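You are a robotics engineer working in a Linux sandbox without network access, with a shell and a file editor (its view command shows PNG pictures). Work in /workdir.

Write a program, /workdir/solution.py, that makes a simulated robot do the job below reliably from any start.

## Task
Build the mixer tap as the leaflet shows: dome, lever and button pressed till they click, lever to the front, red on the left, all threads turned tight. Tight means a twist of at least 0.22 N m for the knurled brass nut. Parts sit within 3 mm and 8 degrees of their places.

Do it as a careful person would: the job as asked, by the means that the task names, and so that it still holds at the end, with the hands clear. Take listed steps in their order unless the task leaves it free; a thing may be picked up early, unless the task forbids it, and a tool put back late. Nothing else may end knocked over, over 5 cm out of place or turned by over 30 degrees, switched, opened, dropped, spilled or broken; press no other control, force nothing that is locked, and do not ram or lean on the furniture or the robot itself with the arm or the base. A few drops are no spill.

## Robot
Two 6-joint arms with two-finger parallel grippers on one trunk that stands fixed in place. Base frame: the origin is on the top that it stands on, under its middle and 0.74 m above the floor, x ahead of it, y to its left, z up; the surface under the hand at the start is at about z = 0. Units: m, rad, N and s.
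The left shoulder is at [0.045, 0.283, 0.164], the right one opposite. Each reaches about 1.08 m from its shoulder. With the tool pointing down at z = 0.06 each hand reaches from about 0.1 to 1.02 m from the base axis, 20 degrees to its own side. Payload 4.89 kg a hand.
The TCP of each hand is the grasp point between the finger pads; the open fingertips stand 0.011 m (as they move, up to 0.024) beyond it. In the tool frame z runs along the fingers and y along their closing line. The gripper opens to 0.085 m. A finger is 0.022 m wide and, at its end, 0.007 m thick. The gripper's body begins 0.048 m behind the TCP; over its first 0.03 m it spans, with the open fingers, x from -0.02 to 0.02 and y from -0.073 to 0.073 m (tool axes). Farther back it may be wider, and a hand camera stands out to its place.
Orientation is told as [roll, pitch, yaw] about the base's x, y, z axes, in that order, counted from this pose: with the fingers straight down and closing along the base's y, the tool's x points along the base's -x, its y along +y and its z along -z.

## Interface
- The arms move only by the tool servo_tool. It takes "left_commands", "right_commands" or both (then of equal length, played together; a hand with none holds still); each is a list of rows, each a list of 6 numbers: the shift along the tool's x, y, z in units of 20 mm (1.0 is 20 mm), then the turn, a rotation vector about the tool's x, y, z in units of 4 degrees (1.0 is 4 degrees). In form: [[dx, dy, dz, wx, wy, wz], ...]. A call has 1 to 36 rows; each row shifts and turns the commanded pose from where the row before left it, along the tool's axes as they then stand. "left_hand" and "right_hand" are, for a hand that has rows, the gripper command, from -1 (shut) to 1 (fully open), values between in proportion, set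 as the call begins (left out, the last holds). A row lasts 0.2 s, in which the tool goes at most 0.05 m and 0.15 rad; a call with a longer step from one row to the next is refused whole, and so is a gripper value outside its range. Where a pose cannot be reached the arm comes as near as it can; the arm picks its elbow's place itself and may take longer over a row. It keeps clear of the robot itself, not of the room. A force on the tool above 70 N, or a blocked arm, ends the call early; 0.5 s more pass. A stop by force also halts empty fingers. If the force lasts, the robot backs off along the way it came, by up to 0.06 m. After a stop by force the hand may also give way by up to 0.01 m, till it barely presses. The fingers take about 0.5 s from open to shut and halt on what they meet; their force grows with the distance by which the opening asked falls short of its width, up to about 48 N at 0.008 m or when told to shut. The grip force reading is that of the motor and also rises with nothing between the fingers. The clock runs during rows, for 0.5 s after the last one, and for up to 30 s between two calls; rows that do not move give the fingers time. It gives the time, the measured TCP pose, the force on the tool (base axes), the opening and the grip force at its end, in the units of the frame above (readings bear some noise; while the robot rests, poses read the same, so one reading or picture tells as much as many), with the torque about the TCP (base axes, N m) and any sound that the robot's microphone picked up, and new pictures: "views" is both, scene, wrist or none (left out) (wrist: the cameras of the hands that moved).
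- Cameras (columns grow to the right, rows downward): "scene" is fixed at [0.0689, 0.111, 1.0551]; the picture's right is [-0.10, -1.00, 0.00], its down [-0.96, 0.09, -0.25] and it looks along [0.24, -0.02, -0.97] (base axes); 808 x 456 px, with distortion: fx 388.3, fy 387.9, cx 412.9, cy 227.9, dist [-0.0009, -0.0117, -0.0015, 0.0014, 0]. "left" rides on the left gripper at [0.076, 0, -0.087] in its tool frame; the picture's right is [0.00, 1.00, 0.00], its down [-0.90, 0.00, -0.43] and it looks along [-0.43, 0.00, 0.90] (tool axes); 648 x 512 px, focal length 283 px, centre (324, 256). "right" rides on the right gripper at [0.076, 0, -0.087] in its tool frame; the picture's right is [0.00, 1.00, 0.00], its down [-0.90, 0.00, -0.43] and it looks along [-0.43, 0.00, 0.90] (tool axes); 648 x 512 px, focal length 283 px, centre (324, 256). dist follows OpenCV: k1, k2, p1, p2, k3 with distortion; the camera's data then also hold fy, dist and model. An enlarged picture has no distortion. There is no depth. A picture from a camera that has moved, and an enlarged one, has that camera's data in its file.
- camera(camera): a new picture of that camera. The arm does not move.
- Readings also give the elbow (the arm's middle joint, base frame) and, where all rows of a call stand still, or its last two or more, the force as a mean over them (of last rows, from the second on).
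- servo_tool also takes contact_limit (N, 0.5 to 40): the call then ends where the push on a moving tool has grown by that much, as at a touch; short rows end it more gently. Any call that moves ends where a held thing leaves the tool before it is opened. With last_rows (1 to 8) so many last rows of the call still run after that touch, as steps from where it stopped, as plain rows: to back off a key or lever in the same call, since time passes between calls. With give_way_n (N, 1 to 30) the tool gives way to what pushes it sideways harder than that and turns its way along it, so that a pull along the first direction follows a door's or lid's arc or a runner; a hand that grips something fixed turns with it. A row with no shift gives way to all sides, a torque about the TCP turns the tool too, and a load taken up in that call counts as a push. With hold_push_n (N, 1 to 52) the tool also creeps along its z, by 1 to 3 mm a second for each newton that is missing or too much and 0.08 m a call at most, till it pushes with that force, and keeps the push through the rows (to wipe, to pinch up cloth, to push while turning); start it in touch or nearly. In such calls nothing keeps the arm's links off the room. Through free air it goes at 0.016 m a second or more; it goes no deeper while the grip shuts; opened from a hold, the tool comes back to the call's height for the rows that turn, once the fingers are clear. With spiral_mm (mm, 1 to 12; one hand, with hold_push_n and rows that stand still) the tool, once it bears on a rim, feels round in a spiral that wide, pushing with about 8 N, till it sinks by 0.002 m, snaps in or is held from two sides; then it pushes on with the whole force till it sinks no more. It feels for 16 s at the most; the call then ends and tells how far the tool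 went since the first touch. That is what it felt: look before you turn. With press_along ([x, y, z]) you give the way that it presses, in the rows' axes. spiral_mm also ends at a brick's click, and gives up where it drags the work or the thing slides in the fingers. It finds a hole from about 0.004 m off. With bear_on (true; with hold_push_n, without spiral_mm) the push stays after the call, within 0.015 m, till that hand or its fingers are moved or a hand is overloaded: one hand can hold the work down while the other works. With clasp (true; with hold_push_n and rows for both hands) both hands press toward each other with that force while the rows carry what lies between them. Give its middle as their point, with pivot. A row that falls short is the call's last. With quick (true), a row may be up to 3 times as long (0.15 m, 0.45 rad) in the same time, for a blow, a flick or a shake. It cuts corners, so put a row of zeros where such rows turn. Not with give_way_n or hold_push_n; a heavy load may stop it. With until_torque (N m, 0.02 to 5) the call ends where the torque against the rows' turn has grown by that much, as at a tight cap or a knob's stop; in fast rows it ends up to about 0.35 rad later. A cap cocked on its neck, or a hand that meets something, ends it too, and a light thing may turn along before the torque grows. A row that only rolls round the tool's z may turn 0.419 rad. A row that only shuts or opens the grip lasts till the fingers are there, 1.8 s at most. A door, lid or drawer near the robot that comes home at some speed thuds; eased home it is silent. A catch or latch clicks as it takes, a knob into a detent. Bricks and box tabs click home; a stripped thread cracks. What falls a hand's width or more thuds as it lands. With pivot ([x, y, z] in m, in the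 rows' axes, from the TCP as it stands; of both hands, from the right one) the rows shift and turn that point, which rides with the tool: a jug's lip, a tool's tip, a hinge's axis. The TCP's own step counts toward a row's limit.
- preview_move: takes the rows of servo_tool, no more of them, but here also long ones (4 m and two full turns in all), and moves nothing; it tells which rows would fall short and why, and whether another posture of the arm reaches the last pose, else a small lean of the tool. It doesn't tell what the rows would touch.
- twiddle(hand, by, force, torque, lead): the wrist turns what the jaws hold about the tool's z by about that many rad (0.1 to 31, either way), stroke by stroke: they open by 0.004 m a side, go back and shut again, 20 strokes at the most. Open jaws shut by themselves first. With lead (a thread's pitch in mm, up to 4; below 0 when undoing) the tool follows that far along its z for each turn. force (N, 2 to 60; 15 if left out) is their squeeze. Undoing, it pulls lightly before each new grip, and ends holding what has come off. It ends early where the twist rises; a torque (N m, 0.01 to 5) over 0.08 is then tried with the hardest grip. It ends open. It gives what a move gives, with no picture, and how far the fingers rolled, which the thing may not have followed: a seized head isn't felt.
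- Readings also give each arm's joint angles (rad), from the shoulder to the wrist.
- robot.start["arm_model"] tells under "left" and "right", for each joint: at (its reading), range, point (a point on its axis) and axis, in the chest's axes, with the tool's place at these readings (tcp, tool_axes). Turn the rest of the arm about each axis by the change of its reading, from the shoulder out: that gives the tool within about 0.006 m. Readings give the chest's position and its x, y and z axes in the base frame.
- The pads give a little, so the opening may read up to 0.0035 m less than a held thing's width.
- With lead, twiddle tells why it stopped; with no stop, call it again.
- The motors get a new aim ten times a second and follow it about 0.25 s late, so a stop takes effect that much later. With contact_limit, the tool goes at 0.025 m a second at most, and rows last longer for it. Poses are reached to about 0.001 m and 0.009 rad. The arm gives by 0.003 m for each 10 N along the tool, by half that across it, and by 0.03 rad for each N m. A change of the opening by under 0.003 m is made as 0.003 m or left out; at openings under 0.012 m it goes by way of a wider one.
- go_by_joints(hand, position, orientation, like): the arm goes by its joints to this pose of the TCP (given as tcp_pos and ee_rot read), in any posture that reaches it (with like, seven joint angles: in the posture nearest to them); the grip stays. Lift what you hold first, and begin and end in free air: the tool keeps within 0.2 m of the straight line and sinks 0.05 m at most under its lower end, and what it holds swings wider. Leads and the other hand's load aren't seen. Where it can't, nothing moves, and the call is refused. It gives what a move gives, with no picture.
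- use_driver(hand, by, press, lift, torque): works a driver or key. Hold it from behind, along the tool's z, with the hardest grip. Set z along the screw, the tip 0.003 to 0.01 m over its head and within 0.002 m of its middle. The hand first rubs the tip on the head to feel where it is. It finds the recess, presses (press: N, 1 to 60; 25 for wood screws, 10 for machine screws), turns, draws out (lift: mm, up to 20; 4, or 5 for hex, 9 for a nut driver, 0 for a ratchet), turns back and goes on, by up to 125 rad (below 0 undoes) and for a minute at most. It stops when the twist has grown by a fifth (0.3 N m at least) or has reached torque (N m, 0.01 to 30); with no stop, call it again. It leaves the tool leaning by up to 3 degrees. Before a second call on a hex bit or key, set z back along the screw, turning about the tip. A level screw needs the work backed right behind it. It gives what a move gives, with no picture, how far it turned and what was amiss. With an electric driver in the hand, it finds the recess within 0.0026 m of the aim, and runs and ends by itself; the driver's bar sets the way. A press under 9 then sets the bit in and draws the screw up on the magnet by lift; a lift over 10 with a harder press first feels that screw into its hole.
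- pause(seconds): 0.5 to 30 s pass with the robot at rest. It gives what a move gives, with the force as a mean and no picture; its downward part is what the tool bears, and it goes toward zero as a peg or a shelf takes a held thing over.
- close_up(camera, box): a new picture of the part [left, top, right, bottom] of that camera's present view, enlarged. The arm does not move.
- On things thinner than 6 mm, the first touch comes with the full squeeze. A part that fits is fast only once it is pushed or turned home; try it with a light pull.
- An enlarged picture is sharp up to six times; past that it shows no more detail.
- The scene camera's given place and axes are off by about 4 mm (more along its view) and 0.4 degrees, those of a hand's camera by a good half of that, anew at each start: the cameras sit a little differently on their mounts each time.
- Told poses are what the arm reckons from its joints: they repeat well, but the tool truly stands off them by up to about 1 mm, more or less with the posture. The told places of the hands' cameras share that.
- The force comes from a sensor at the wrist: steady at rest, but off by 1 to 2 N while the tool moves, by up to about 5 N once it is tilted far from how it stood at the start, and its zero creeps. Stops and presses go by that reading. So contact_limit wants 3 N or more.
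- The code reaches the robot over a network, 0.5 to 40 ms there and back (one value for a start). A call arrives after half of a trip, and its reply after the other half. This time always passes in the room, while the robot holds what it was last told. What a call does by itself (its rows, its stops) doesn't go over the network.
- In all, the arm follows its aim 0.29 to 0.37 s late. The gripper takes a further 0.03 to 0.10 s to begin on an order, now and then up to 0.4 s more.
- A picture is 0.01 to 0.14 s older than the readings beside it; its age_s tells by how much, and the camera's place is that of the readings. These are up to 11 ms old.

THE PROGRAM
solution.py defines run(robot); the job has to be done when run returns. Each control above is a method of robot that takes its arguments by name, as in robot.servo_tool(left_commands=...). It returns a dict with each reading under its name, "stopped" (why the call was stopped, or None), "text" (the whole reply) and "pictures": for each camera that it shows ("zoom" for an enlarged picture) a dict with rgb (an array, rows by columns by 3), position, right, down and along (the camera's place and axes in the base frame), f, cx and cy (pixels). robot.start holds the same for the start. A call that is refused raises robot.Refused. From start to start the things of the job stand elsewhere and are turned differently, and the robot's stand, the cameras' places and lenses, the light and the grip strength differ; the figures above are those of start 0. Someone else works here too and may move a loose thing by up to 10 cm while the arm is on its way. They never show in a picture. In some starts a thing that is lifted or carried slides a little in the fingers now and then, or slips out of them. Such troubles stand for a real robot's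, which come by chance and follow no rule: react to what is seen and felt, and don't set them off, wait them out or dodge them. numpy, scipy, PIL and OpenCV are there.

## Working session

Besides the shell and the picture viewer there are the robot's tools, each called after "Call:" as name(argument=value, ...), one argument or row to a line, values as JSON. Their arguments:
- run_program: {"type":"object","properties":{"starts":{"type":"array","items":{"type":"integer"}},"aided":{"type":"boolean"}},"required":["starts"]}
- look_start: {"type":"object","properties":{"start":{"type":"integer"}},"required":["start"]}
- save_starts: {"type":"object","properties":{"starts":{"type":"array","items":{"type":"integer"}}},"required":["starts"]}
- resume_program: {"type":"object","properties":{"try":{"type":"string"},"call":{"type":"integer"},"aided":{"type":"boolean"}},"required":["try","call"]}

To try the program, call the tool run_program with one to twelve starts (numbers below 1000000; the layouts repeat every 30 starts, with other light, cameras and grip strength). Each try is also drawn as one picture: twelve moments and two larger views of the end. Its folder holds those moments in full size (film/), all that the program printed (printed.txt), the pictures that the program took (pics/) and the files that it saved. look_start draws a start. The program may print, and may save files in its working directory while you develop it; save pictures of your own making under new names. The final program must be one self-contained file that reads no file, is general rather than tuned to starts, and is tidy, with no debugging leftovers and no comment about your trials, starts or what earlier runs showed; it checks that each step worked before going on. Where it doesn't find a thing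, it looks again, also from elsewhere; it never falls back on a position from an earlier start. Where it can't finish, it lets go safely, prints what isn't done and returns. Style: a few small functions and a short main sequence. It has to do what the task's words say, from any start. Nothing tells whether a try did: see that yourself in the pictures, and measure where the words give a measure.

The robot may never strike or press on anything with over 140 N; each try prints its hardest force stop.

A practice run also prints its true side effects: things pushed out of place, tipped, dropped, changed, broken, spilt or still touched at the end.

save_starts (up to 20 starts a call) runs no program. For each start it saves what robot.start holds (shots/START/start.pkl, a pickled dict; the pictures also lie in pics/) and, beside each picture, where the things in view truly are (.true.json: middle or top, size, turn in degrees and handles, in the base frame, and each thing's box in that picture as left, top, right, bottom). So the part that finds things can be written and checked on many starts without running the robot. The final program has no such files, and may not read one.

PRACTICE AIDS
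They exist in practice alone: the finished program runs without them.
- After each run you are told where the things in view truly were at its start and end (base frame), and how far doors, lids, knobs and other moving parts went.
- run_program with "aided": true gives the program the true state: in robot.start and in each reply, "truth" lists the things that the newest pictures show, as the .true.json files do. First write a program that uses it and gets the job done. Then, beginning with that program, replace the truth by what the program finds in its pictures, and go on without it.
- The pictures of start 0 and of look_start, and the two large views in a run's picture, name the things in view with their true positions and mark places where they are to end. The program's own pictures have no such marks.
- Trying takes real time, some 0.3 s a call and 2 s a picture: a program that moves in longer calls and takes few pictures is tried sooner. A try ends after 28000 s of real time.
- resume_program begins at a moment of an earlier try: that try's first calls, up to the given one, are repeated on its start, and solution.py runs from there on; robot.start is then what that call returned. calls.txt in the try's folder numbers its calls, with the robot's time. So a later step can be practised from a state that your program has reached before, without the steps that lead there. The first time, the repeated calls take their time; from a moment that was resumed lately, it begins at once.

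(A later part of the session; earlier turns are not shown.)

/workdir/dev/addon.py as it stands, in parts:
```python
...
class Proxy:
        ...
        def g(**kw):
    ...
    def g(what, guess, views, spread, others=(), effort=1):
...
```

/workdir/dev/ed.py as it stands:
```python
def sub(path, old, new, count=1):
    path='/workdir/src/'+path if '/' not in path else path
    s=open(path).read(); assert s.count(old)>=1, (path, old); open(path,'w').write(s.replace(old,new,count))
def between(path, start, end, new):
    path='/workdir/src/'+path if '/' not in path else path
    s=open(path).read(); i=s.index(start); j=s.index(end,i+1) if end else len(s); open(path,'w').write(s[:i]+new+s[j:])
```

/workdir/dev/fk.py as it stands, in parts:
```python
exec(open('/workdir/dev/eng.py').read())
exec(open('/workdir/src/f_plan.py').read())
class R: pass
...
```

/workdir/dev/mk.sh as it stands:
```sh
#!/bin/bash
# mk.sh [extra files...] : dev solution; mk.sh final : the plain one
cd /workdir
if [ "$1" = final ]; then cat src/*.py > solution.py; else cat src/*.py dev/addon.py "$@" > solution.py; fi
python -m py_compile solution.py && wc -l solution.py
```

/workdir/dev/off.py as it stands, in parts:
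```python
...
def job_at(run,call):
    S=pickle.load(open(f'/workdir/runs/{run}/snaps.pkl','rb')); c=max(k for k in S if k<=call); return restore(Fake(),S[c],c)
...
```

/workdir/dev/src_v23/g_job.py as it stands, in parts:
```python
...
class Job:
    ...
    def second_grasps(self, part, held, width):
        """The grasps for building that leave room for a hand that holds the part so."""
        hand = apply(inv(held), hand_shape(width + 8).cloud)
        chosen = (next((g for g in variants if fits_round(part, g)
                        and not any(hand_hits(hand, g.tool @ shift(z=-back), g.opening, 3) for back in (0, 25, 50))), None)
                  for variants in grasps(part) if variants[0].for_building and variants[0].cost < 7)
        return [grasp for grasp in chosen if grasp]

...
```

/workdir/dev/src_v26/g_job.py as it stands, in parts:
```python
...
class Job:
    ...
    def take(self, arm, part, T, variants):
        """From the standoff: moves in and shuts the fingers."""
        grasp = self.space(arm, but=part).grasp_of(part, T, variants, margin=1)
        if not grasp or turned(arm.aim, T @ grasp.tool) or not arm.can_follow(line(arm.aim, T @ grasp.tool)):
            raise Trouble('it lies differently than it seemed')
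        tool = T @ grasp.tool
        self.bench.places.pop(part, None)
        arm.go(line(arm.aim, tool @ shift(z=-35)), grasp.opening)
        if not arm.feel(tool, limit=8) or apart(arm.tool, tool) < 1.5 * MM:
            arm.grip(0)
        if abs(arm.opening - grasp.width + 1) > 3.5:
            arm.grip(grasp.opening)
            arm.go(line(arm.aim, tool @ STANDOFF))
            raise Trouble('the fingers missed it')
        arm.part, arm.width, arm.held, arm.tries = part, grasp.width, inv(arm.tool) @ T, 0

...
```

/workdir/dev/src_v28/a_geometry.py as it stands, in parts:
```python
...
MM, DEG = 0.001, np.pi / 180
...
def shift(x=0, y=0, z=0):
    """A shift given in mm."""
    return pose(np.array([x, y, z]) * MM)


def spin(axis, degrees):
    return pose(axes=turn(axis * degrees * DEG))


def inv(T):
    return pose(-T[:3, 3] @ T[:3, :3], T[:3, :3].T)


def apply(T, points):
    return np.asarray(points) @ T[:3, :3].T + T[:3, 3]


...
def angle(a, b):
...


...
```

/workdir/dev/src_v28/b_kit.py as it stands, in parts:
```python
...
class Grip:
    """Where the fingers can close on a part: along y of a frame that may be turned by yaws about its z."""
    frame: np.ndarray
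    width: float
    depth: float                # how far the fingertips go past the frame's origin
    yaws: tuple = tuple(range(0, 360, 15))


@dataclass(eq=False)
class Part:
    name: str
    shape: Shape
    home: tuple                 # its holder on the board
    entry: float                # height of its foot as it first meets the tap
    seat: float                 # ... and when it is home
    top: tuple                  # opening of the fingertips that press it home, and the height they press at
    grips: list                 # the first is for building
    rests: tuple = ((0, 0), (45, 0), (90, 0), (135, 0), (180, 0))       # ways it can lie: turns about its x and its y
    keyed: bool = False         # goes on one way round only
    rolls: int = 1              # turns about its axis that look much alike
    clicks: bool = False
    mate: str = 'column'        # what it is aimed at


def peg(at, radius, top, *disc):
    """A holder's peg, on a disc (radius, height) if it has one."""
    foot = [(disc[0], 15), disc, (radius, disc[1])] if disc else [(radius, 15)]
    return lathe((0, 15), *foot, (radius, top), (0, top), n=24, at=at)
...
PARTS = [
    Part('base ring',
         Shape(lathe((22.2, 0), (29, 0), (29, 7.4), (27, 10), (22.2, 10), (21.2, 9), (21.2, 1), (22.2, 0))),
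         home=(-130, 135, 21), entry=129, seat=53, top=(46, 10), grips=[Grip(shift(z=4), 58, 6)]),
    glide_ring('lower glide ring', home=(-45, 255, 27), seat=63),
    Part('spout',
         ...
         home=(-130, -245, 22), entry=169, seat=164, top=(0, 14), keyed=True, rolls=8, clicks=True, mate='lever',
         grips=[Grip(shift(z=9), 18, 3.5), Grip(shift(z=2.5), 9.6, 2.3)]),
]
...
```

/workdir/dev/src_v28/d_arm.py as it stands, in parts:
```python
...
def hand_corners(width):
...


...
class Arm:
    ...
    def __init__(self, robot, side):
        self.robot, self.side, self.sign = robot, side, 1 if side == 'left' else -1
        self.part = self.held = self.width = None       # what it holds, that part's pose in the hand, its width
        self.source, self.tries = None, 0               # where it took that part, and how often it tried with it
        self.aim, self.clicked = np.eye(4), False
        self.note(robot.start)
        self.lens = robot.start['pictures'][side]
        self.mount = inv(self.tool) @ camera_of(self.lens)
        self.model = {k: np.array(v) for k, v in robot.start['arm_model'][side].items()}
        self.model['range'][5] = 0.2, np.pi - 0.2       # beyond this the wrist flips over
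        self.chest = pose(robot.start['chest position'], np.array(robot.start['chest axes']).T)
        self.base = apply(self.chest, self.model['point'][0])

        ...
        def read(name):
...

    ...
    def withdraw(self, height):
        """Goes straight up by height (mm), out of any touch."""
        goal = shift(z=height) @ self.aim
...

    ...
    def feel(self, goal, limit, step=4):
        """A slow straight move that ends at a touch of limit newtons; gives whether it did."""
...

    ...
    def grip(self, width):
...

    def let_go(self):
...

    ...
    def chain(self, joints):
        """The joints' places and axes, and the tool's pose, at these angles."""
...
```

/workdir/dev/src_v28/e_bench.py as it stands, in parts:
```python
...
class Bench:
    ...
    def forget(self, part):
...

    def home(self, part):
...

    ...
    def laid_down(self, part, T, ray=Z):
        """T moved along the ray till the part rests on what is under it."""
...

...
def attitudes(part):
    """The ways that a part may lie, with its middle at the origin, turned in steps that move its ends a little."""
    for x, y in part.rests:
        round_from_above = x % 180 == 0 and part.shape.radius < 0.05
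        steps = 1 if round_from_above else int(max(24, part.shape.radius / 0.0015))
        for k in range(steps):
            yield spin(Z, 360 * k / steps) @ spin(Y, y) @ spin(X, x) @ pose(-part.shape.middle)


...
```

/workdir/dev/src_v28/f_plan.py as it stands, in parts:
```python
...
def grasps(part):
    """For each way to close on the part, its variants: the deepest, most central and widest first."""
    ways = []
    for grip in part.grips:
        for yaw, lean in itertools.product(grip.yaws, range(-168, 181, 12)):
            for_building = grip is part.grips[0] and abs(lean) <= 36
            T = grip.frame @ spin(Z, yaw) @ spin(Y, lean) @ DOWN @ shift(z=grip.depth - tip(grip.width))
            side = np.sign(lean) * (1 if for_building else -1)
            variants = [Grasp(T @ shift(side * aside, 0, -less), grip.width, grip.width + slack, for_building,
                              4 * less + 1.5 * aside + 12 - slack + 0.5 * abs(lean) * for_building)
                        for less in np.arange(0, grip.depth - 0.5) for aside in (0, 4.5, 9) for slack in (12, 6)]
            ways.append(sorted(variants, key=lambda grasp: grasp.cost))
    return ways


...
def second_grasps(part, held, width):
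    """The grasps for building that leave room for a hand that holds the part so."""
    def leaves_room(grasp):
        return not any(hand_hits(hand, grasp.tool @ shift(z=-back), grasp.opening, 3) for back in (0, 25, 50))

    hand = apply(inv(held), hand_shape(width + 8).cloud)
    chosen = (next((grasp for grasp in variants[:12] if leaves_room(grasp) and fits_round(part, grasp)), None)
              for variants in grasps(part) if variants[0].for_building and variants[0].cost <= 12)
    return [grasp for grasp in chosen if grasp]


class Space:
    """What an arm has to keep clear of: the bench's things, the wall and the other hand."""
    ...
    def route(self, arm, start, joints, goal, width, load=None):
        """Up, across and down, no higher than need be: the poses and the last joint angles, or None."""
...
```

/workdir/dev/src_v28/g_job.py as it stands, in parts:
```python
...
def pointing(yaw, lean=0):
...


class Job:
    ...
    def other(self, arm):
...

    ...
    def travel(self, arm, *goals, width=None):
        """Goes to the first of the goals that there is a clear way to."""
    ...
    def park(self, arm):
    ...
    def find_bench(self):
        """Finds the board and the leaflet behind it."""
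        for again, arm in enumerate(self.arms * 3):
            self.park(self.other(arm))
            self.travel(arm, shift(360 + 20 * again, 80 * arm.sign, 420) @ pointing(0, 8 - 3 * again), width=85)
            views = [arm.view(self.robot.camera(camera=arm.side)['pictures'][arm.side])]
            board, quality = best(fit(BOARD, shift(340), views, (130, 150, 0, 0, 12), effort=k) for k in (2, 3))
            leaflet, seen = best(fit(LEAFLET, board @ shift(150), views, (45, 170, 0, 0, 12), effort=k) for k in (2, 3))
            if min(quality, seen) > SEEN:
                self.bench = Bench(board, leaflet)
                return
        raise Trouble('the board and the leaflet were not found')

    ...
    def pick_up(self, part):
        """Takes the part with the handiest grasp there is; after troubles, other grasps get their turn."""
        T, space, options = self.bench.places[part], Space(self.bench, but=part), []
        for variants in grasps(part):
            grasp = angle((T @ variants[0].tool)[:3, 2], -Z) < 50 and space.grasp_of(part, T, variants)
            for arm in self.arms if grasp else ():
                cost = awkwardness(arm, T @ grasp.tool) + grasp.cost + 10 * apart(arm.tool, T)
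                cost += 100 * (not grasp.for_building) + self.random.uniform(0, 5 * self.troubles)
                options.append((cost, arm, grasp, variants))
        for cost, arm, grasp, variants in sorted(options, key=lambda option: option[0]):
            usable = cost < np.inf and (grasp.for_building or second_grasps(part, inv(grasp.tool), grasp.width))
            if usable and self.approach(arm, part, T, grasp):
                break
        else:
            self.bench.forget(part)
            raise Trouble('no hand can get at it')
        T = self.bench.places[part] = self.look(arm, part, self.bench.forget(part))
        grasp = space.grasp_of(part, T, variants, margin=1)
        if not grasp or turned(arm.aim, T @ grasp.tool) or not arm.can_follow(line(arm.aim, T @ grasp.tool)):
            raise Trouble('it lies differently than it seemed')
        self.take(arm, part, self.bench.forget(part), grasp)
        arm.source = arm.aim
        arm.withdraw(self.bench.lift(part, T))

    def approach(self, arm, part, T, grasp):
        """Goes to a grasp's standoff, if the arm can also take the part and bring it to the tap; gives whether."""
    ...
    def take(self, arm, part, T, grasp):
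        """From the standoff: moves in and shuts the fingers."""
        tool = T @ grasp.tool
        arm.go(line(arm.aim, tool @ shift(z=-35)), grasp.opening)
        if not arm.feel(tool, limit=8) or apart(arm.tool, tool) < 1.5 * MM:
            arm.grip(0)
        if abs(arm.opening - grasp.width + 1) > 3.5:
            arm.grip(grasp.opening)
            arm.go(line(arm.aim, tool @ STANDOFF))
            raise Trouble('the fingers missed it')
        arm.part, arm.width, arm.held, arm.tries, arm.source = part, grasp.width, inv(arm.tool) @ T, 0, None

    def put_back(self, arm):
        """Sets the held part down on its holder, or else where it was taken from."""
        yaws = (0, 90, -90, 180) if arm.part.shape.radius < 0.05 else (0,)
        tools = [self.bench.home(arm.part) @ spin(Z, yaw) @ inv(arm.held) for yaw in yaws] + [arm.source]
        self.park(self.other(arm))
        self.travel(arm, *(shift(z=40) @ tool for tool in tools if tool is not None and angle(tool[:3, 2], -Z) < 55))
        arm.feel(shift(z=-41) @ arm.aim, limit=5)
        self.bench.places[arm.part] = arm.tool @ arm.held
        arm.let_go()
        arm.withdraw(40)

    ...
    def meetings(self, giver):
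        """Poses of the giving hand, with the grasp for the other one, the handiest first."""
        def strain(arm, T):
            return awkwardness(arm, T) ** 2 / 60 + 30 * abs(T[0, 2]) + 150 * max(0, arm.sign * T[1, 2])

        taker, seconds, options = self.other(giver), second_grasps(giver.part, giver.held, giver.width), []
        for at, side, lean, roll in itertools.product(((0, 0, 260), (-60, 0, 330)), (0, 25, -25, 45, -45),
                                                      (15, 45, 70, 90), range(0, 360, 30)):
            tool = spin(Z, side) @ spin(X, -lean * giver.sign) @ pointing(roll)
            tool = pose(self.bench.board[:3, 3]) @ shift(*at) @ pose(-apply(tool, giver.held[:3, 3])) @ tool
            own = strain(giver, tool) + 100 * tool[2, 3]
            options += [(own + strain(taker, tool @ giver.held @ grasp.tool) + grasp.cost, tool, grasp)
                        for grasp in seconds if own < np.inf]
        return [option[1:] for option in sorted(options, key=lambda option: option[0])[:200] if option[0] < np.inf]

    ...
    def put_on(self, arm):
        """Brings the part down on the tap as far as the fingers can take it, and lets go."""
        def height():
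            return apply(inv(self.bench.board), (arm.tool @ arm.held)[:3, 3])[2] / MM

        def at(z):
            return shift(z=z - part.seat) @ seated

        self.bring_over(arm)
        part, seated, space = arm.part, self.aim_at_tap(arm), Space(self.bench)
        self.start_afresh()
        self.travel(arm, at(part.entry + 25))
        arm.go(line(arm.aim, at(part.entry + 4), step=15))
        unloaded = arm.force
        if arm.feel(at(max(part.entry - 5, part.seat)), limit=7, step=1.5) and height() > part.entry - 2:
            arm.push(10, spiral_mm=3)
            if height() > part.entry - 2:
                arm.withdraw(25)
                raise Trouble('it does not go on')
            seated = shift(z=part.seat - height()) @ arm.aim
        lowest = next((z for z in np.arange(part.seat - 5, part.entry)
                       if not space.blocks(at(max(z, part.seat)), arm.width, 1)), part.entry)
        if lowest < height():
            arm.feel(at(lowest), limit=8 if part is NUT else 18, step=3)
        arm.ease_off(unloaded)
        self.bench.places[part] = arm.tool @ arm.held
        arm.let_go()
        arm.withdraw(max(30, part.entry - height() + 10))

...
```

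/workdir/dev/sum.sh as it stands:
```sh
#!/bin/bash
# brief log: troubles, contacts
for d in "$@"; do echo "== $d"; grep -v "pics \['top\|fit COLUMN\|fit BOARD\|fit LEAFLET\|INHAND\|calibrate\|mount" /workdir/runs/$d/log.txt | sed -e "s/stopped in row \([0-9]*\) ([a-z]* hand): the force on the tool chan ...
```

Call:
resume_program(
  try="026_start38",
  call=684,
  aided=true,
)

```text
start 38: the program ran to its end; ended at 1902 s after 288 calls; force stops 0; side effects: mixer button is still touched; picture: runs/030_start38/film.png
truly, at the start (base frame, m): tap base ring middle [0.155, 0.105, 0.026], turned -90.0 degrees; glide ring middle [0.15, 0.225, 0.029], turned -90.0 degrees; tap spout middle [0.286, 0.135, 0.049], turned -90.0 degrees; glide ring middle [0.24, 0.225, 0.029], turned -90.0 degrees; tap cartridge middle [0.095, -0.162, 0.046], turned 113.0 degrees; knurled brass nut middle [0.25, -0.18, 0.026], turned -90.0 degrees; tap dome middle [0.345, -0.18, 0.032], turned -90.0 degrees; tap lever middle [0.304, -0.285, 0.038], turned -90.0 degrees; tap leaflet middle [0.556, -0.101, 0.133], turned -88.0 degrees; tap body middle [0.285, -0.03, 0.072], turned -90.0 degrees
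truly, at the end (base frame, m): tap base ring middle [0.285, -0.03, 0.058], turned -90.0 degrees; glide ring middle [0.285, -0.031, 0.113], turned -93.0 degrees; tap spout middle [0.219, -0.03, 0.1], turned -90.0 degrees; glide ring middle [0.286, -0.03, 0.065], turned -90.0 degrees; tap dome middle [0.285, -0.03, 0.129], turned -90.0 degrees; tap lever middle [0.249, -0.03, 0.163], turned -89.0 degrees; hot and cold button middle [0.284, -0.03, 0.2], turned -90.0 degrees; tap body middle [0.285, -0.03, 0.072], turned -90.0 degrees; tap kit board middle [0.24, -0.03, 0.023], turned -90.0 degrees; tap leaflet middle [0.556, -0.101, 0.133], turned -88.0 degrees
button: it does not go on
button: it does not go on
button: no clear way for the left arm
button: it does not go on
button: it does not go on
button: no clear way for the left arm
button: it does not go on
button: it does not go on
button: no clear way for the left arm
button: it does not go on
button: it does not go on
button: no clear way for the left arm
button: it does not go on
button: it does not go on
button: no clear way for the left arm
button: it does not go on
button: it does not go on
button: no clear way for the left arm
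button: it does not go on
button: it does not go on
button: no clear way for the left arm
button: it does not go on
button: it does not go on
button: no clear way for the left arm
button: it does not go on
button: it does not go on
button: no clear way for the left arm
Stopped: the button could not be fitted. Not done: button
The left hand stays where it is: no clear way for the left arm
```

```bash
cd /workdir && dev/sum.sh 030_start38 | head -60 | cut -c1-190
```

```text
== 030_start38
[0s c684] find button
[0s c684] survey
[1485s c706] search button mid [ 197.8 -179.3 22.9] yaw -156 tilt 172 0.84/1 0.40/694 0.15/535 0.14/581 0.12/814 0.01/107 0.00/479 TRUE [ 198. -179. 22.] yaw 28 tilt 180 
[1519s c712] identify button q=0.87 mid [ 197.6 -179.7 22.7] yaw -152 tilt 180 TRUE [ 198. -179. 22.] yaw 28 tilt 180 [709, 712] 17s
[1519s c712] pick_up button
[1546s c715] fit button q=0.85 d=[ 0.17 0.15 -0.19] dr=[ 0.28 0.24 -0.11] mid [ 197.73 -179.57 22.52] yaw -151.8 tilt 179.3 TRUE [ 198. -179. 22.] yaw 28 tilt 180 pics [7
[1546s c715] fit button q=0.85 d=[ 0.17 0.15 -0.2 ] dr=[ 0.29 0.24 -0.11] mid [ 197.73 -179.57 22.51] yaw -151.8 tilt 179.3 TRUE [ 198. -179. 22.] yaw 28 tilt 180 pics [7
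[1546s c716] take right button grasp [ 0. -0. -19.7] r[ 23.49 178.46 -0. ] open 21.6 b=False
[1553s c718] {lim: 8} [ 198.2 -179.1 49.9] F [-0.3, 0.1, 0.3] w 21.6 []
[1554s c719] -> held [ 0.47 0.16 20.38] r[ 23.5 -178.23 0.28] w 9.7 lean 1
[1555s c720] hand_over right
[1576s c726] fit button q=1.11 d=[-0.5 0.52 0.01] dr=[ 0.75 -0.52 0.15] mid [281.45 -23.75 259.89] yaw -155.4 tilt 90.4 TRUE [282. -24. 260.] yaw -66 tilt 90 pics [726]
[1576s c726] fit button q=1.11 d=[-0.51 0.52 0.02] dr=[ 0.77 -0.57 0.15] mid [281.45 -23.75 259.89] yaw -155.5 tilt 90.4 TRUE [282. -24. 260.] yaw -66 tilt 90 pics [726]
[1576s c726] take left button grasp [ 2.21 8.25 28.18] r[-15.69 20.45 73.83] open 30 b=True
[1582s c728] {lim: 8} [273. -4.9 268. ] F [2.0, 0.7, 0.5] w 29.7 []
[1583s c729] -> held [-4.05 -0.54 28.79] r[-15.92 -20.36 73.57] w 18.4 lean 66
[1586s c731] put_on left
[1600s c739] fit lever q=0.61 d=[ 0.87 0.59 -0.11] dr=[ 0.07 -0.25 0.78] mid [250.09 -30.22 162.15] yaw 0.6 tilt 0.3 TRUE [249. -30. 163.] yaw 1 tilt 0 pics [738, 739]
[1608s c743] {lim: 7} [289.6 -22.3 197. ] F [-0.5, 0.4, 1.8] w 17.9 ["TOUCH7
[1615s c744] {push: 10, sp: 3} [287. -22.4 197.3] F [0.2, 0.5, 1.6] w 17.9 [': [-0.0025, -0.0002, 0.0005]', ' it sank and bears again, or is held from two sides; the comm
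[1616s c745] TROUBLE in put_on it does not go on
[1616s c745] put_on left
[1618s c750] fit lever q=0.59 d=[0.72 0.39 0.05] dr=[-0. -0.22 0.74] mid [249.95 -30.37 162.33] yaw 0.5 tilt 0.2 TRUE [249. -30. 163.] yaw 1 tilt 0 pics [749, 750]
[1625s c754] {lim: 7} [289.5 -22.9 197.1] F [-0.8, 0.6, 1.6] w 17.9 ["TOUCH7
[1633s c755] {push: 10, sp: 3} [286.6 -23. 198.1] F [0.0, 0.8, 2.0] w 17.9 [': [-0.0029, -0.0001, 0.001]', ' it sank and bears again, or is held from two sides; the comma
[1634s c756] TROUBLE in put_on it does not go on
[1634s c756] put_back left
[1634s c757] preview_move {} ['left hand would fall short: row 9, 10, 11, 12, 13 (row 9: the arm would meet the other arm; short by 0.007 m and 0.0 rad; no clear posture 
[1634s c758] preview_move {} ['left hand would fall short: row 20, 21, 22, 23, 24, 25, 26, 27, 28, 29, 30 (row 20: the arm would meet the other arm; short by 0.004 m and 
[1634s c759] preview_move {} ['left hand would fall short: row 19, 20, 21, 22, 23, 24, 26, 27 (row 19: the arm would meet the other arm; short by 0.004 m and 0.017 rad; n
[1634s c760] preview_move {} ['left hand would fall short: row 14, 15, 16, 17, 18, 19, 20, 21, 22, 23 (row 14: the arm would meet the other arm; short by 0.004 m and 0.03
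[1634s c760] TROUBLE in put_back no clear way for the left arm
[1634s c760] put_on left
[1636s c765] fit lever q=0.58 d=[0.6 0.55 0.02] dr=[ 0.04 -0.1 0.7 ] mid [249.86 -30.2 162.37] yaw 0.5 tilt 0.1 TRUE [249. -30. 163.] yaw 1 tilt 0 pics [764, 765]
[1643s c769] {lim: 7} [289.2 -22.3 197. ] F [-0.9, 0.6, 1.5] w 17.9 ["TOUCH6
[1650s c770] {push: 10, sp: 3} [290.4 -24.5 197.2] F [-0.2, 0.8, 1.3] w 17.9 [': [0.0009, -0.0022, 0.0006]', ' it sank and bears again, or is held from two sides; the com
[1652s c771] TROUBLE in put_on it does not go on
[1652s c771] put_on left
[1653s c776] fit lever q=0.60 d=[ 0.89 0.56 -0.27] dr=[-0.02 -0.15 0.67] mid [250.14 -30.15 162.05] yaw 0.5 tilt 0.2 TRUE [249. -30. 163.] yaw 1 tilt 0 pics [775, 776]
[1660s c780] {lim: 7} [289.2 -22.5 196.9] F [-0.7, 0.5, 1.7] w 17.9 ["TOUCH7
[1667s c781] {push: 10, sp: 3} [289.9 -24.6 197.6] F [-1.1, 0.6, 1.3] w 17.9 [': [0.0007, -0.0023, 0.0007]', ' it sank and bears again, or is held from two sides; the com
[1668s c782] TROUBLE in put_on it does not go on
[1668s c782] put_back left
[1668s c783] preview_move {} ['left hand would fall short: row 9, 10, 11, 12, 13 (row 9: the arm would meet the other arm; short by 0.007 m and 0.0 rad; no clear posture 
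[1668s c784] preview_move {} ['left hand would fall short: row 21, 22, 23, 24, 25, 26, 27, 28, 29, 30, 31 (row 21: the arm would meet the other arm; short by 0.007 m and 
[1668s c785] preview_move {} ['left hand would fall short: row 20, 21, 22, 23, 24, 26, 27 (row 20: the arm would meet the other arm; short by 0.012 m and 0.07 rad; no cle
[1668s c786] preview_move {} ['left hand would fall short: row 15, 16, 17, 18, 19, 20, 21, 22, 23 (row 15: the arm would meet the other arm; short by 0.022 m and 0.227 ra
[1668s c786] TROUBLE in put_back no clear way for the left arm
[1668s c786] put_on left
[1670s c791] fit lever q=0.60 d=[ 0.85 0.59 -0.27] dr=[ 0.02 -0.23 0.74] mid [250.07 -30.18 162. ] yaw 0.5 tilt 0.2 TRUE [249. -30. 163.] yaw 1 tilt 0 pics [790, 791]
[1677s c795] {lim: 7} [289.4 -22.9 196.9] F [-0.9, 0.3, 2.1] w 17.9 ["TOUCH6
[1684s c796] {push: 10, sp: 3} [287. -23.5 197.4] F [-0.6, 0.3, 2.2] w 17.9 [': [-0.0024, -0.0008, 0.0008]', ' it sank and bears again, or is held from two sides; the com
[1685s c797] TROUBLE in put_on it does not go on
[1685s c797] put_on left
[1686s c802] fit lever q=0.59 d=[ 0.66 0.54 -0.06] dr=[ 0.03 -0.17 0.74] mid [249.9 -30.23 162.24] yaw 0.5 tilt 0.2 TRUE [249. -30. 163.] yaw 1 tilt 0 pics [801, 802]
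[1693s c806] {lim: 7} [289.4 -22.5 196.8] F [-0.8, 0.1, 1.7] w 17.9 ["TOUCH6
[1700s c807] {push: 10, sp: 3} [287.8 -24.1 197. ] F [-0.7, 0.6, 2.2] w 17.9 [': [-0.0016, -0.0015, 0.0004]', ' it sank and bears again, or is held from two sides; the co
[1701s c808] TROUBLE in put_on it does not go on
[1701s c808] put_back left
```

```bash
cd /workdir && cat > /tmp/e.py <<'E'
exec(open('/workdir/dev/ed.py').read())
sub('b_kit.py',"""    yaws: tuple = tuple(range(0, 360, 15))
""","""    yaws: tuple = tuple(range(0, 360, 15))
    floor: float = -np.inf      # no corner of a finger may be lower in the part's frame
""")
sub('b_kit.py',"Grip(shift(z=9), 18, 3.5),","Grip(shift(z=9), 18, 3.5, floor=3.6),")
sub('f_plan.py',"""            ways.append(sorted(variants, key=lambda grasp: grasp.cost))
    return ways
""","""            if for_building:
                corners = hand_corners(grip.width)
                variants = [grasp for grasp in variants if apply(grasp.tool, corners)[:, 2].min() > grip.floor * MM]
            ways.append(sorted(variants, key=lambda grasp: grasp.cost))
    return [variants for variants in ways if variants]
""")
sub('f_plan.py',"if variants[0].for_building and variants[0].cost <= 12)","if variants[0].for_building)")
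between('g_job.py','    def put_back','        self.park(self.other(arm))','''    def put_back(self, arm):
        """Sets the held part down on its holder, or else where it was taken from or beside the board."""
        def tools_at(T):
            return [T @ spin(Z, yaw) @ inv(arm.held) for yaw in (0, 90, -90, 180)[:1 if long else 4]]

        long, beside = arm.part.shape.radius > 0.05, self.bench.board @ shift(0, 380 * arm.sign)
        tools = [*tools_at(self.bench.home(arm.part)), arm.source, *tools_at(beside)]
''')
E
python /tmp/e.py; cat > /tmp/p.py <<'E'
exec(open('/workdir/dev/off.py').read())
for v in grasps(PARTS[8])[:70]:
    if v[0].for_building: print(round(angle(v[0].tool[:3,2],-Z)),[(g.cost,round(apply(g.tool,hand_corners(18))[:,2].min()*1e3,1)) for g in v[:4]],len(v))
job=job_at('030_start38',756); L=job.arms[0]
for T in [job.bench.board @ shift(0,380)@spin(Z,y)@inv(L.held) for y in (0,90,-90,180)]: print(job.route(L,shift(z=40)@T) is not None)
E
python /tmp/p.py | head -30; (R=80 timeout 500 python dev/simlie.py 4 button nut > /tmp/l1.txt &  R=80 timeout 500 python dev/simlie.py 5 button dome > /tmp/l2.txt; wait); cat /tmp/l1.txt /tmp/l2.txt
```

```text
36 [(np.float64(31.5), np.float64(5.0)), (np.float64(32.75), np.float64(4.0)), (np.float64(35.5), np.float64(5.8)), (np.float64(37.5), np.float64(5.0))] 8
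24 [(np.float64(22.75), np.float64(4.1)), (np.float64(25.5), np.float64(5.0)), (np.float64(26.75), np.float64(5.0)), (np.float64(28.75), np.float64(4.1))] 10
12 [(np.float64(10.0), np.float64(4.3)), (np.float64(12.75), np.float64(4.2)), (np.float64(14.0), np.float64(5.2)), (np.float64(16.0), np.float64(4.3))] 16
0 [(np.float64(0.0), np.float64(5.5)), (np.float64(4.0), np.float64(6.5)), (np.float64(6.0), np.float64(5.5)), (np.float64(6.75), np.float64(5.5))] 18
12 [(np.float64(10.0), np.float64(4.3)), (np.float64(12.75), np.float64(4.2)), (np.float64(14.0), np.float64(5.2)), (np.float64(16.0), np.float64(4.3))] 16
24 [(np.float64(22.75), np.float64(4.1)), (np.float64(25.5), np.float64(5.0)), (np.float64(26.75), np.float64(5.0)), (np.float64(28.75), np.float64(4.1))] 10
36 [(np.float64(31.5), np.float64(5.0)), (np.float64(32.75), np.float64(4.0)), (np.float64(35.5), np.float64(5.8)), (np.float64(37.5), np.float64(5.0))] 8
36 [(np.float64(31.5), np.float64(5.0)), (np.float64(32.75), np.float64(4.0)), (np.float64(35.5), np.float64(5.8)), (np.float64(37.5), np.float64(5.0))] 8
24 [(np.float64(22.75), np.float64(4.1)), (np.float64(25.5), np.float64(5.0)), (np.float64(26.75), np.float64(5.0)), (np.float64(28.75), np.float64(4.1))] 10
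12 [(np.float64(10.0), np.float64(4.3)), (np.float64(12.75), np.float64(4.2)), (np.float64(14.0), np.float64(5.2)), (np.float64(16.0), np.float64(4.3))] 16
0 [(np.float64(0.0), np.float64(5.5)), (np.float64(4.0), np.float64(6.5)), (np.float64(6.0), np.float64(5.5)), (np.float64(6.75), np.float64(5.5))] 18
12 [(np.float64(10.0), np.float64(4.3)), (np.float64(12.75), np.float64(4.2)), (np.float64(14.0), np.float64(5.2)), (np.float64(16.0), np.float64(4.3))] 16
24 [(np.float64(22.75), np.float64(4.1)), (np.float64(25.5), np.float64(5.0)), (np.float64(26.75), np.float64(5.0)), (np.float64(28.75), np.float64(4.1))] 10
36 [(np.float64(31.5), np.float64(5.0)), (np.float64(32.75), np.float64(4.0)), (np.float64(35.5), np.float64(5.8)), (np.float64(37.5), np.float64(5.0))] 8
True
False
True
True
21 nut (90, 0) [ 31. 290.] ok l:w50,c0,l6 r:w50,c0,l51 [3r 3s j5 0.79 0.74]  6s
28 nut (135, 0) [ 81. 257.] ok l:w50,c0,l3 r:w50,c18,l64 [3r 5s j5 0.83 0.46] +2  7s
13 nut (180, 0) [  7. 266.] ok l:w50,c0,l0 r:w50,c18,l74 [3r 4s j5 0.37 0.33] +2  8s
18 button (90, 0) [-153.   -1.] ok l:w18,c4,l30 r:w18,c26,l53 [3r 1s j5 0.48 0.73]  7s
25 button (135, 0) [-52. 105.] ok l:w18,c0,l3 r:w18,c32,l55 [3r 1s j5 0.45 0.92]  4s
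15 button (180, 0) [-137.  -24.] ok r:w10,c14,l24 l:w18,c32,l55 [3r 9s j5 0.35 0.62]  19s
20 dome (90, 0) [-175.  -70.] ok r:w57,c0,l6 l:w57,c0,l51 [3r 4s j5 0.81 0.70]  7s
24 dome (135, 0) [-177. -271.] ok r:w57,c0,l21 l:w57,c18,l55 [3r 6s j5 0.38 0.68]  9s
5 dome (180, 0) [-124.  -39.] ok r:w57,c0,l24 l:w57,c18,l55 [3r 6s j5 0.35 0.63]  15s
19 button (90, 0) [ 61. 207.] FAIL   button: no hand can get at it| 37s
18 button (135, 0) [  -1. -264.] ok r:w18,c0,l3 l:w18,c27,l58 [3r 1s j5 0.39 0.57]  7s
14 button (180, 0) [  0. 222.] ok l:w18,c0,l0 r:w18,c36,l75 [3r 2s j5 0.38 0.42]  13s
```

```bash
cd /workdir && cat > /tmp/e.py <<'E'
exec(open('/workdir/dev/ed.py').read())
between('g_job.py','    def put_back','        arm.feel(shift(z=-41)','''    def put_back(self, arm):
        """Sets the held part down: on its holder, or else beside the board, upright or as the hand holds it."""
        part, bench = arm.part, self.bench
        beside, yaws = bench.board @ shift(30, 380 * arm.sign), (0, 90, -90, 180)
        places = [*(T @ spin(Z, yaw) for T in (bench.home(part), beside) for yaw in yaws[:1 if part.long else 4]),
                  *(bench.laid_down(part, beside @ pointing(yaw) @ arm.held) for yaw in yaws)]
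        tools = [T @ inv(arm.held) for T in places]
        self.park(self.other(arm))
        self.travel(arm, *(shift(z=40) @ tool for tool in tools if angle(tool[:3, 2], -Z) < 55))
''')
sub('g_job.py',"        self.bench.places[arm.part] = arm.tool @ arm.held\n        arm.let_go()\n        arm.withdraw(40)","        bench.places[part] = arm.tool @ arm.held\n        arm.let_go()\n        arm.withdraw(40)")
sub('g_job.py',"        arm.source = arm.aim\n","")
sub('g_job.py',"arm.part, arm.width, arm.held, arm.tries, arm.source = part, grasp.width, inv(arm.tool) @ T, 0, None","arm.part, arm.width, arm.held, arm.tries = part, grasp.width, inv(arm.tool) @ T, 0")
sub('d_arm.py',"""        self.source, self.tries = None, 0               # where it took that part, and how often it tried with it
""","""        self.tries = 0                                  # how often it has tried to get on with that part
""")
sub('b_kit.py',"""    mate: str = 'column'        # what it is aimed at
""","""    mate: str = 'column'        # what it is aimed at

    @property
    def long(self):
        return self.shape.radius > 50 * MM
""")
sub('e_bench.py',"x % 180 == 0 and part.shape.radius < 0.05","x % 180 == 0 and not part.long")
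sub('g_job.py',"@ grasp.tool)) + grasp.cost, tool","@ grasp.tool)) + 4 * grasp.cost, tool") if False else None
sub('g_job.py',"grasp.tool) + grasp.cost, tool, grasp)","grasp.tool) + 4 * grasp.cost, tool, grasp)")
between('g_job.py','        for cost, arm, grasp, variants in sorted(options','        else:\n            self.bench.forget(part)','''        options = [option for option in sorted(options, key=lambda option: option[0]) if option[0] < np.inf]
        for _, arm, grasp, variants in itertools.chain(filter(leads_on, options), options):
            if self.approach(arm, part, T, grasp):
                break
''')
sub('g_job.py','''        T, space, options = self.bench.places[part], Space(self.bench, but=part), []
''','''        def leads_on(option):
            return option[2].for_building or second_grasps(part, inv(option[2].tool), option[2].width)

        T, space, options = self.bench.places[part], Space(self.bench, but=part), []
''')
E
python /tmp/e.py; (R=80 timeout 500 python dev/simlie.py 4 button nut > /tmp/l1.txt &  R=80 timeout 500 python dev/simlie.py 5 button dome > /tmp/l2.txt; wait); cat /tmp/l1.txt /tmp/l2.txt; ls runs/030_start38/*.png
```

```text
21 nut (90, 0) [ 31. 290.] ok l:w50,c0,l6 r:w50,c0,l51 [3r 4s j5 0.79 0.74]  6s
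28 nut (135, 0) [ 81. 257.] ok l:w50,c0,l3 r:w50,c0,l62 [3r 5s j5 0.35 0.49]  7s
13 nut (180, 0) [  7. 266.] ok l:w50,c0,l0 r:w50,c18,l74 [3r 5s j5 0.37 0.33] +2  9s
18 button (90, 0) [-153.   -1.] ok l:w18,c4,l30 r:w18,c26,l53 [3r 2s j5 0.48 0.73]  8s
25 button (135, 0) [-52. 105.] ok l:w18,c0,l3 r:w18,c20,l65 [3r 2s j5 0.44 0.70]  5s
15 button (180, 0) [-137.  -24.] ok r:w10,c14,l24 l:w18,c10,l74 [15r 13s j5 0.52 0.62]  24s
20 dome (90, 0) [-175.  -70.] ok r:w57,c0,l6 l:w57,c0,l51 [3r 4s j5 0.81 0.70]  8s
24 dome (135, 0) [-177. -271.] ok r:w57,c0,l21 l:w57,c18,l55 [3r 6s j5 0.38 0.68]  9s
5 dome (180, 0) [-124.  -39.] ok r:w57,c0,l24 l:w57,c18,l55 [3r 6s j5 0.35 0.63]  16s
19 button (90, 0) [ 61. 207.] ok l:w18,c0,l18 [0r 2s j5 1.33 1.57] [0r 2s j5 1.33 1.57] l:w10,c18,l12 r:w18,c4,l39 [3r 5s j5 0.79 0.94] button: the hands cannot meet| 68s
18 button (135, 0) [  -1. -264.] ok r:w18,c0,l3 l:w18,c20,l65 [3r 1s j5 0.39 0.50]  7s
14 button (180, 0) [  0. 222.] ok l:w18,c0,l0 r:w18,c0,l90 UNREACH [28r 8s j5 1.36 0.55] button: unreachable| 20s
runs/030_start38/film.png
runs/030_start38/top689.png
runs/030_start38/top700.png
```

```bash
cd /workdir && cp -r src dev/src_v31 && dev/mk.sh
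```

```text
1620 solution.py
```

Call:
run_program(
  starts=[14,19,21,22,23,27],
  aided=false,
)

```text
start 14: the program ran to its end; ended at 627 s after 356 calls; force stops 0; side effects: none; picture: runs/031_start14/film.png
truly, at the start (base frame, m): tap base ring middle [0.205, 0.155, 0.026], turned -90.0 degrees; glide ring middle [0.2, 0.275, 0.029], turned -90.0 degrees; tap spout middle [0.336, 0.185, 0.049], turned -90.0 degrees; glide ring middle [0.29, 0.275, 0.029], turned -90.0 degrees; tap cartridge middle [0.153, 0.06, 0.046], turned 179.0 degrees; knurled brass nut middle [0.3, -0.13, 0.026], turned -90.0 degrees; tap dome middle [0.395, -0.13, 0.032], turned -90.0 degrees; tap lever middle [0.354, -0.235, 0.038], turned -90.0 degrees; hot and cold button middle [0.205, -0.225, 0.029], turned -90.0 degrees; tap leaflet middle [0.572, -0.06, 0.133], turned -87.0 degrees
truly, at the end (base frame, m): tap base ring middle [0.335, 0.02, 0.058], turned -90.0 degrees; glide ring middle [0.335, 0.019, 0.113], turned -90.0 degrees; tap spout middle [0.268, 0.019, 0.1], turned -89.0 degrees; glide ring middle [0.335, 0.02, 0.065], turned -90.0 degrees; tap dome middle [0.335, 0.02, 0.129], turned -91.0 degrees; tap lever middle [0.299, 0.02, 0.163], turned -90.0 degrees; hot and cold button middle [0.335, 0.02, 0.171], turned -89.0 degrees; tap leaflet middle [0.572, -0.06, 0.133], turned -87.0 degrees
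The tap is built.

start 19: the program ran to its end; ended at 603 s after 355 calls; force stops 0; side effects: none; picture: runs/031_start19/film.png
truly, at the start (base frame, m): tap base ring middle [0.255, 0.155, 0.026], turned -90.0 degrees; glide ring middle [0.25, 0.275, 0.029], turned -90.0 degrees; tap spout middle [0.386, 0.185, 0.049], turned -90.0 degrees; glide ring middle [0.34, 0.275, 0.029], turned -90.0 degrees; tap cartridge middle [0.257, 0.05, 0.046], turned 18.0 degrees; knurled brass nut middle [0.35, -0.13, 0.026], turned -90.0 degrees; tap dome middle [0.445, -0.13, 0.032], turned -90.0 degrees; tap lever middle [0.404, -0.235, 0.038], turned -90.0 degrees; hot and cold button middle [0.255, -0.225, 0.029], turned -90.0 degrees; tap leaflet middle [0.615, 0.115, 0.133], turned -87.0 degrees; tap body middle [0.385, 0.02, 0.072], turned -90.0 degrees; tap kit board middle [0.34, 0.02, 0.023], turned -90.0 degrees
truly, at the end (base frame, m): tap base ring middle [0.385, 0.02, 0.058], turned -90.0 degrees; glide ring middle [0.385, 0.02, 0.113], turned -90.0 degrees; tap spout middle [0.318, 0.019, 0.1], turned -89.0 degrees; glide ring middle [0.385, 0.02, 0.065], turned -90.0 degrees; tap dome middle [0.385, 0.02, 0.129], turned -90.0 degrees; tap lever middle [0.349, 0.019, 0.163], turned -89.0 degrees; hot and cold button middle [0.385, 0.02, 0.171], turned -89.0 degrees; tap leaflet middle [0.615, 0.115, 0.133], turned -87.0 degrees; tap body middle [0.385, 0.02, 0.072], turned -90.0 degrees
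The tap is built.

start 21: the program ran to its end; ended at 679 s after 362 calls; force stops 0; side effects: none; picture: runs/031_start21/film.png
truly, at the start (base frame, m): tap base ring middle [0.205, 0.155, 0.026], turned -90.0 degrees; glide ring middle [0.2, 0.275, 0.029], turned -90.0 degrees; tap spout middle [0.336, 0.185, 0.049], turned -90.0 degrees; glide ring middle [0.29, 0.275, 0.029], turned -90.0 degrees; tap cartridge middle [0.197, 0.011, 0.046], turned -2.0 degrees; knurled brass nut middle [0.3, -0.13, 0.026], turned -90.0 degrees; tap dome middle [0.395, -0.13, 0.032], turned -90.0 degrees; tap lever middle [0.354, -0.235, 0.038], turned -90.0 degrees; hot and cold button middle [0.205, -0.225, 0.029], turned -90.0 degrees; tap leaflet middle [0.585, 0.008, 0.133], turned -96.0 degrees; tap body middle [0.335, 0.02, 0.072], turned -90.0 degrees; tap kit board middle [0.29, 0.02, 0.023], turned -90.0 degrees
truly, at the end (base frame, m): tap base ring middle [0.335, 0.02, 0.058], turned -91.0 degrees; tap spout middle [0.268, 0.02, 0.1], turned -91.0 degrees; glide ring middle [0.335, 0.02, 0.065], turned -91.0 degrees; tap dome middle [0.335, 0.02, 0.129], turned -90.0 degrees; tap lever middle [0.299, 0.019, 0.163], turned -89.0 degrees; hot and cold button middle [0.335, 0.019, 0.171], turned -88.0 degrees; tap leaflet middle [0.585, 0.008, 0.133], turned -96.0 degrees
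cartridge: the left arm did not get there (None)
cartridge: the hands cannot meet
The tap is built.

start 22: the program ran to its end; ended at 608 s after 352 calls; force stops 0; side effects: none; picture: runs/031_start22/film.png
truly, at the start (base frame, m): tap base ring middle [0.255, 0.155, 0.026], turned -90.0 degrees; glide ring middle [0.25, 0.275, 0.029], turned -90.0 degrees; tap spout middle [0.386, 0.185, 0.049], turned -90.0 degrees; glide ring middle [0.34, 0.275, 0.029], turned -90.0 degrees; tap cartridge middle [0.193, 0.059, 0.046], turned 13.0 degrees; knurled brass nut middle [0.35, -0.13, 0.026], turned -90.0 degrees; tap dome middle [0.445, -0.13, 0.032], turned -90.0 degrees; tap lever middle [0.404, -0.235, 0.038], turned -90.0 degrees; hot and cold button middle [0.255, -0.225, 0.029], turned -90.0 degrees; tap leaflet middle [0.628, 0.081, 0.133], turned -88.0 degrees; tap body middle [0.385, 0.02, 0.072], turned -90.0 degrees; tap kit board middle [0.34, 0.02, 0.023], turned -90.0 degrees
truly, at the end (base frame, m): tap base ring middle [0.385, 0.02, 0.058], turned -90.0 degrees; glide ring middle [0.385, 0.02, 0.113], turned -90.0 degrees; tap spout middle [0.318, 0.02, 0.1], turned -90.0 degrees; glide ring middle [0.385, 0.02, 0.065], turned -90.0 degrees; tap dome middle [0.385, 0.02, 0.129], turned -90.0 degrees; tap lever middle [0.349, 0.02, 0.163], turned -90.0 degrees; hot and cold button middle [0.385, 0.02, 0.171], turned -90.0 degrees; tap leaflet middle [0.628, 0.081, 0.133], turned -88.0 degrees; tap body middle [0.385, 0.02, 0.072], turned -90.0 degrees
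The tap is built.

start 23: the program ran to its end; ended at 614 s after 345 calls; force stops 0; side effects: none; picture: runs/031_start23/film.png
truly, at the start (base frame, m): tap base ring middle [0.255, 0.205, 0.026], turned -90.0 degrees; glide ring middle [0.25, 0.325, 0.029], turned -90.0 degrees; tap spout middle [0.386, 0.235, 0.049], turned -90.0 degrees; glide ring middle [0.34, 0.325, 0.029], turned -90.0 degrees; tap cartridge middle [0.196, 0.134, 0.046], turned 130.0 degrees; knurled brass nut middle [0.35, -0.08, 0.026], turned -90.0 degrees; tap dome middle [0.445, -0.08, 0.032], turned -90.0 degrees; tap lever middle [0.404, -0.185, 0.038], turned -90.0 degrees; hot and cold button middle [0.255, -0.175, 0.029], turned -90.0 degrees; tap leaflet middle [0.645, 0.045, 0.133], turned -89.0 degrees; tap body middle [0.385, 0.07, 0.072], turned -90.0 degrees; tap kit board middle [0.34, 0.07, 0.023], turned -90.0 degrees
truly, at the end (base frame, m): tap base ring middle [0.385, 0.07, 0.058], turned -90.0 degrees; glide ring middle [0.385, 0.069, 0.113], turned -90.0 degrees; tap spout middle [0.318, 0.069, 0.1], turned -89.0 degrees; glide ring middle [0.385, 0.07, 0.065], turned -90.0 degrees; tap dome middle [0.385, 0.07, 0.129], turned -89.0 degrees; tap lever middle [0.349, 0.07, 0.163], turned -90.0 degrees; hot and cold button middle [0.385, 0.07, 0.171], turned -90.0 degrees; tap body middle [0.385, 0.07, 0.072], turned -90.0 degrees; tap leaflet middle [0.645, 0.045, 0.133], turned -89.0 degrees; tap kit board middle [0.34, 0.07, 0.023], turned -90.0 degrees
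The tap is built.

start 27: the program ran to its end; ended at 717 s after 390 calls; force stops 0; side effects: none; picture: runs/031_start27/film.png
truly, at the start (base frame, m): tap base ring middle [0.205, 0.155, 0.026], turned -90.0 degrees; glide ring middle [0.2, 0.275, 0.029], turned -90.0 degrees; tap spout middle [0.336, 0.185, 0.049], turned -90.0 degrees; glide ring middle [0.29, 0.275, 0.029], turned -90.0 degrees; tap cartridge middle [0.191, -0.041, 0.046], turned -10.0 degrees; knurled brass nut middle [0.3, -0.13, 0.026], turned -90.0 degrees; tap dome middle [0.395, -0.13, 0.032], turned -90.0 degrees; tap lever middle [0.354, -0.235, 0.038], turned -90.0 degrees; hot and cold button middle [0.205, -0.225, 0.029], turned -90.0 degrees; tap leaflet middle [0.59, -0.016, 0.133], turned -97.0 degrees; tap body middle [0.335, 0.02, 0.072], turned -90.0 degrees
truly, at the end (base frame, m): tap base ring middle [0.335, 0.019, 0.058], turned -90.0 degrees; glide ring middle [0.335, 0.02, 0.113], turned -87.0 degrees; tap spout middle [0.268, 0.019, 0.1], turned -90.0 degrees; glide ring middle [0.335, 0.02, 0.065], turned -90.0 degrees; tap dome middle [0.335, 0.02, 0.129], turned -84.0 degrees; tap lever middle [0.299, 0.019, 0.163], turned -90.0 degrees; hot and cold button middle [0.335, 0.02, 0.171], turned -90.0 degrees; tap leaflet middle [0.59, -0.016, 0.133], turned -97.0 degrees
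spout: it slipped out of the fingers
The tap is built.
```

```bash
cd /workdir; dev/sum.sh 031_start21 | sed -n '/pick_up cartridge/,/pick_up nut/p' | cut -c1-200 | head -50; grep -h "cpu" runs/031_*/log.txt
```

```text
[240s c156] pick_up cartridge
[273s c159] fit cartridge q=0.55 d=[0.84 0.63 2.18] dr=[ 0.47 -0.74 89.37] mid [199.23 12.83 44.37] yaw 179.7 tilt 1.6 pics [159]
[273s c159] fit cartridge q=0.78 d=[2. 0. 3.97] dr=[-1.56 0.98 -2.06] mid [197.58 11.36 46.21] yaw 88.2 tilt 1.0 pics [159]
[273s c160] fit cartridge q=0.80 d=[ 0.2 0.03 -0.1 ] dr=[ 0.01 -0. 1.5 ] mid [197.82 11.39 46.12] yaw 89.7 tilt 1.0 pics [160]
[273s c160] fit cartridge q=0.79 d=[ 0.2 0.02 -0.09] dr=[-0.04 0.02 1.12] mid [197.79 11.38 46.13] yaw 89.3 tilt 1.0 pics [160]
[273s c161] take left cartridge grasp [ 6.13 10.62 25.04] r[ -49.75 -28.72 -111.74] open 47 b=False
[282s c163] {lim: 8} [187.5 18.6 39.4] F [0.1, -0.7, -0.5] w 47.2 []
[283s c164] -> held [10.11 0.35 25.33] r[ -49.67 28.65 -112.06] w 34.8 lean 49
[286s c166] hand_over left
[295s c169] TROUBLE in hand_over the left arm did not get there (None)
[295s c169] hand_over left
[295s c170] TROUBLE in hand_over the hands cannot meet
[295s c170] put_back left
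[306s c173] {lim: 5} [ 195.8 -109. 47.2] F [-0.5, -1.0, 0.4] w 34.5 ["TOUCH11
[309s c175] pick_up cartridge
[332s c178] fit cartridge q=0.91 d=[-0.39 -0.54 -5.47] dr=[-0.15 0.23 -0.26] mid [ 204.54 -116.46 47.05] yaw 89.8 tilt 0.0 pics [178]
[332s c178] fit cartridge q=0.91 d=[-0.4 -0.64 -5.69] dr=[-0.14 0.24 -0.25] mid [ 204.53 -116.55 46.83] yaw 89.8 tilt 0.0 pics [178]
[332s c179] fit cartridge q=0.94 d=[-0.05 -0.16 -0.18] dr=[ 0.05 0.03 -0.14] mid [ 204.51 -116.6 46.87] yaw 89.7 tilt 0.0 pics [179]
[332s c179] fit cartridge q=0.94 d=[-0.05 -0.16 -0.19] dr=[ 0.05 0.03 -0.14] mid [ 204.51 -116.6 46.86] yaw 89.7 tilt 0.0 pics [179]
[332s c180] take left cartridge grasp [ 0. -0. 70.5] r[ 0. -0. 180.] open 21 b=True
[341s c182] {lim: 8} [ 204.6 -114.9 86.4] F [-0.1, 0.5, 0.4] w 21.2 []
[342s c183] -> held [-0.36 -0.18 70.53] r[ -0.24 -0. 179.91] w 8.8 lean 0
[344s c184] put_on left
[356s c192] {lim: 7} [335.1 19.6 195.5] F [-0.1, 0.4, 0.0] w 8.8 []
[359s c193] {lim: 18} [335.6 19.7 166.7] F [-2.1, 2.6, 11.3] w 8.8 []
[363s c196] inspect left cartridge
[370s c199] fit cartridge q=0.93 d=[0.43 0.52 1.43] dr=[-0.27 -0.42 1.11] mid [333.55 20.17 127.67] yaw 0.8 tilt 0.5 pics [199]
[370s c199] fit cartridge q=0.93 d=[ 0.42 0.53 -0.53] dr=[-0.28 -0.43 1.11] mid [333.53 20.19 127.71] yaw 0.8 tilt 0.5 pics [199]
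[370s c199] -> proud 1.43
[370s c199] pick_up nut
[627s c356] cpu 124 rss 473
[603s c355] cpu 117 rss 480
[680s c362] cpu 169 rss 497
[608s c352] cpu 118 rss 476
[614s c345] cpu 121 rss 477
[717s c390] cpu 184 rss 556
```

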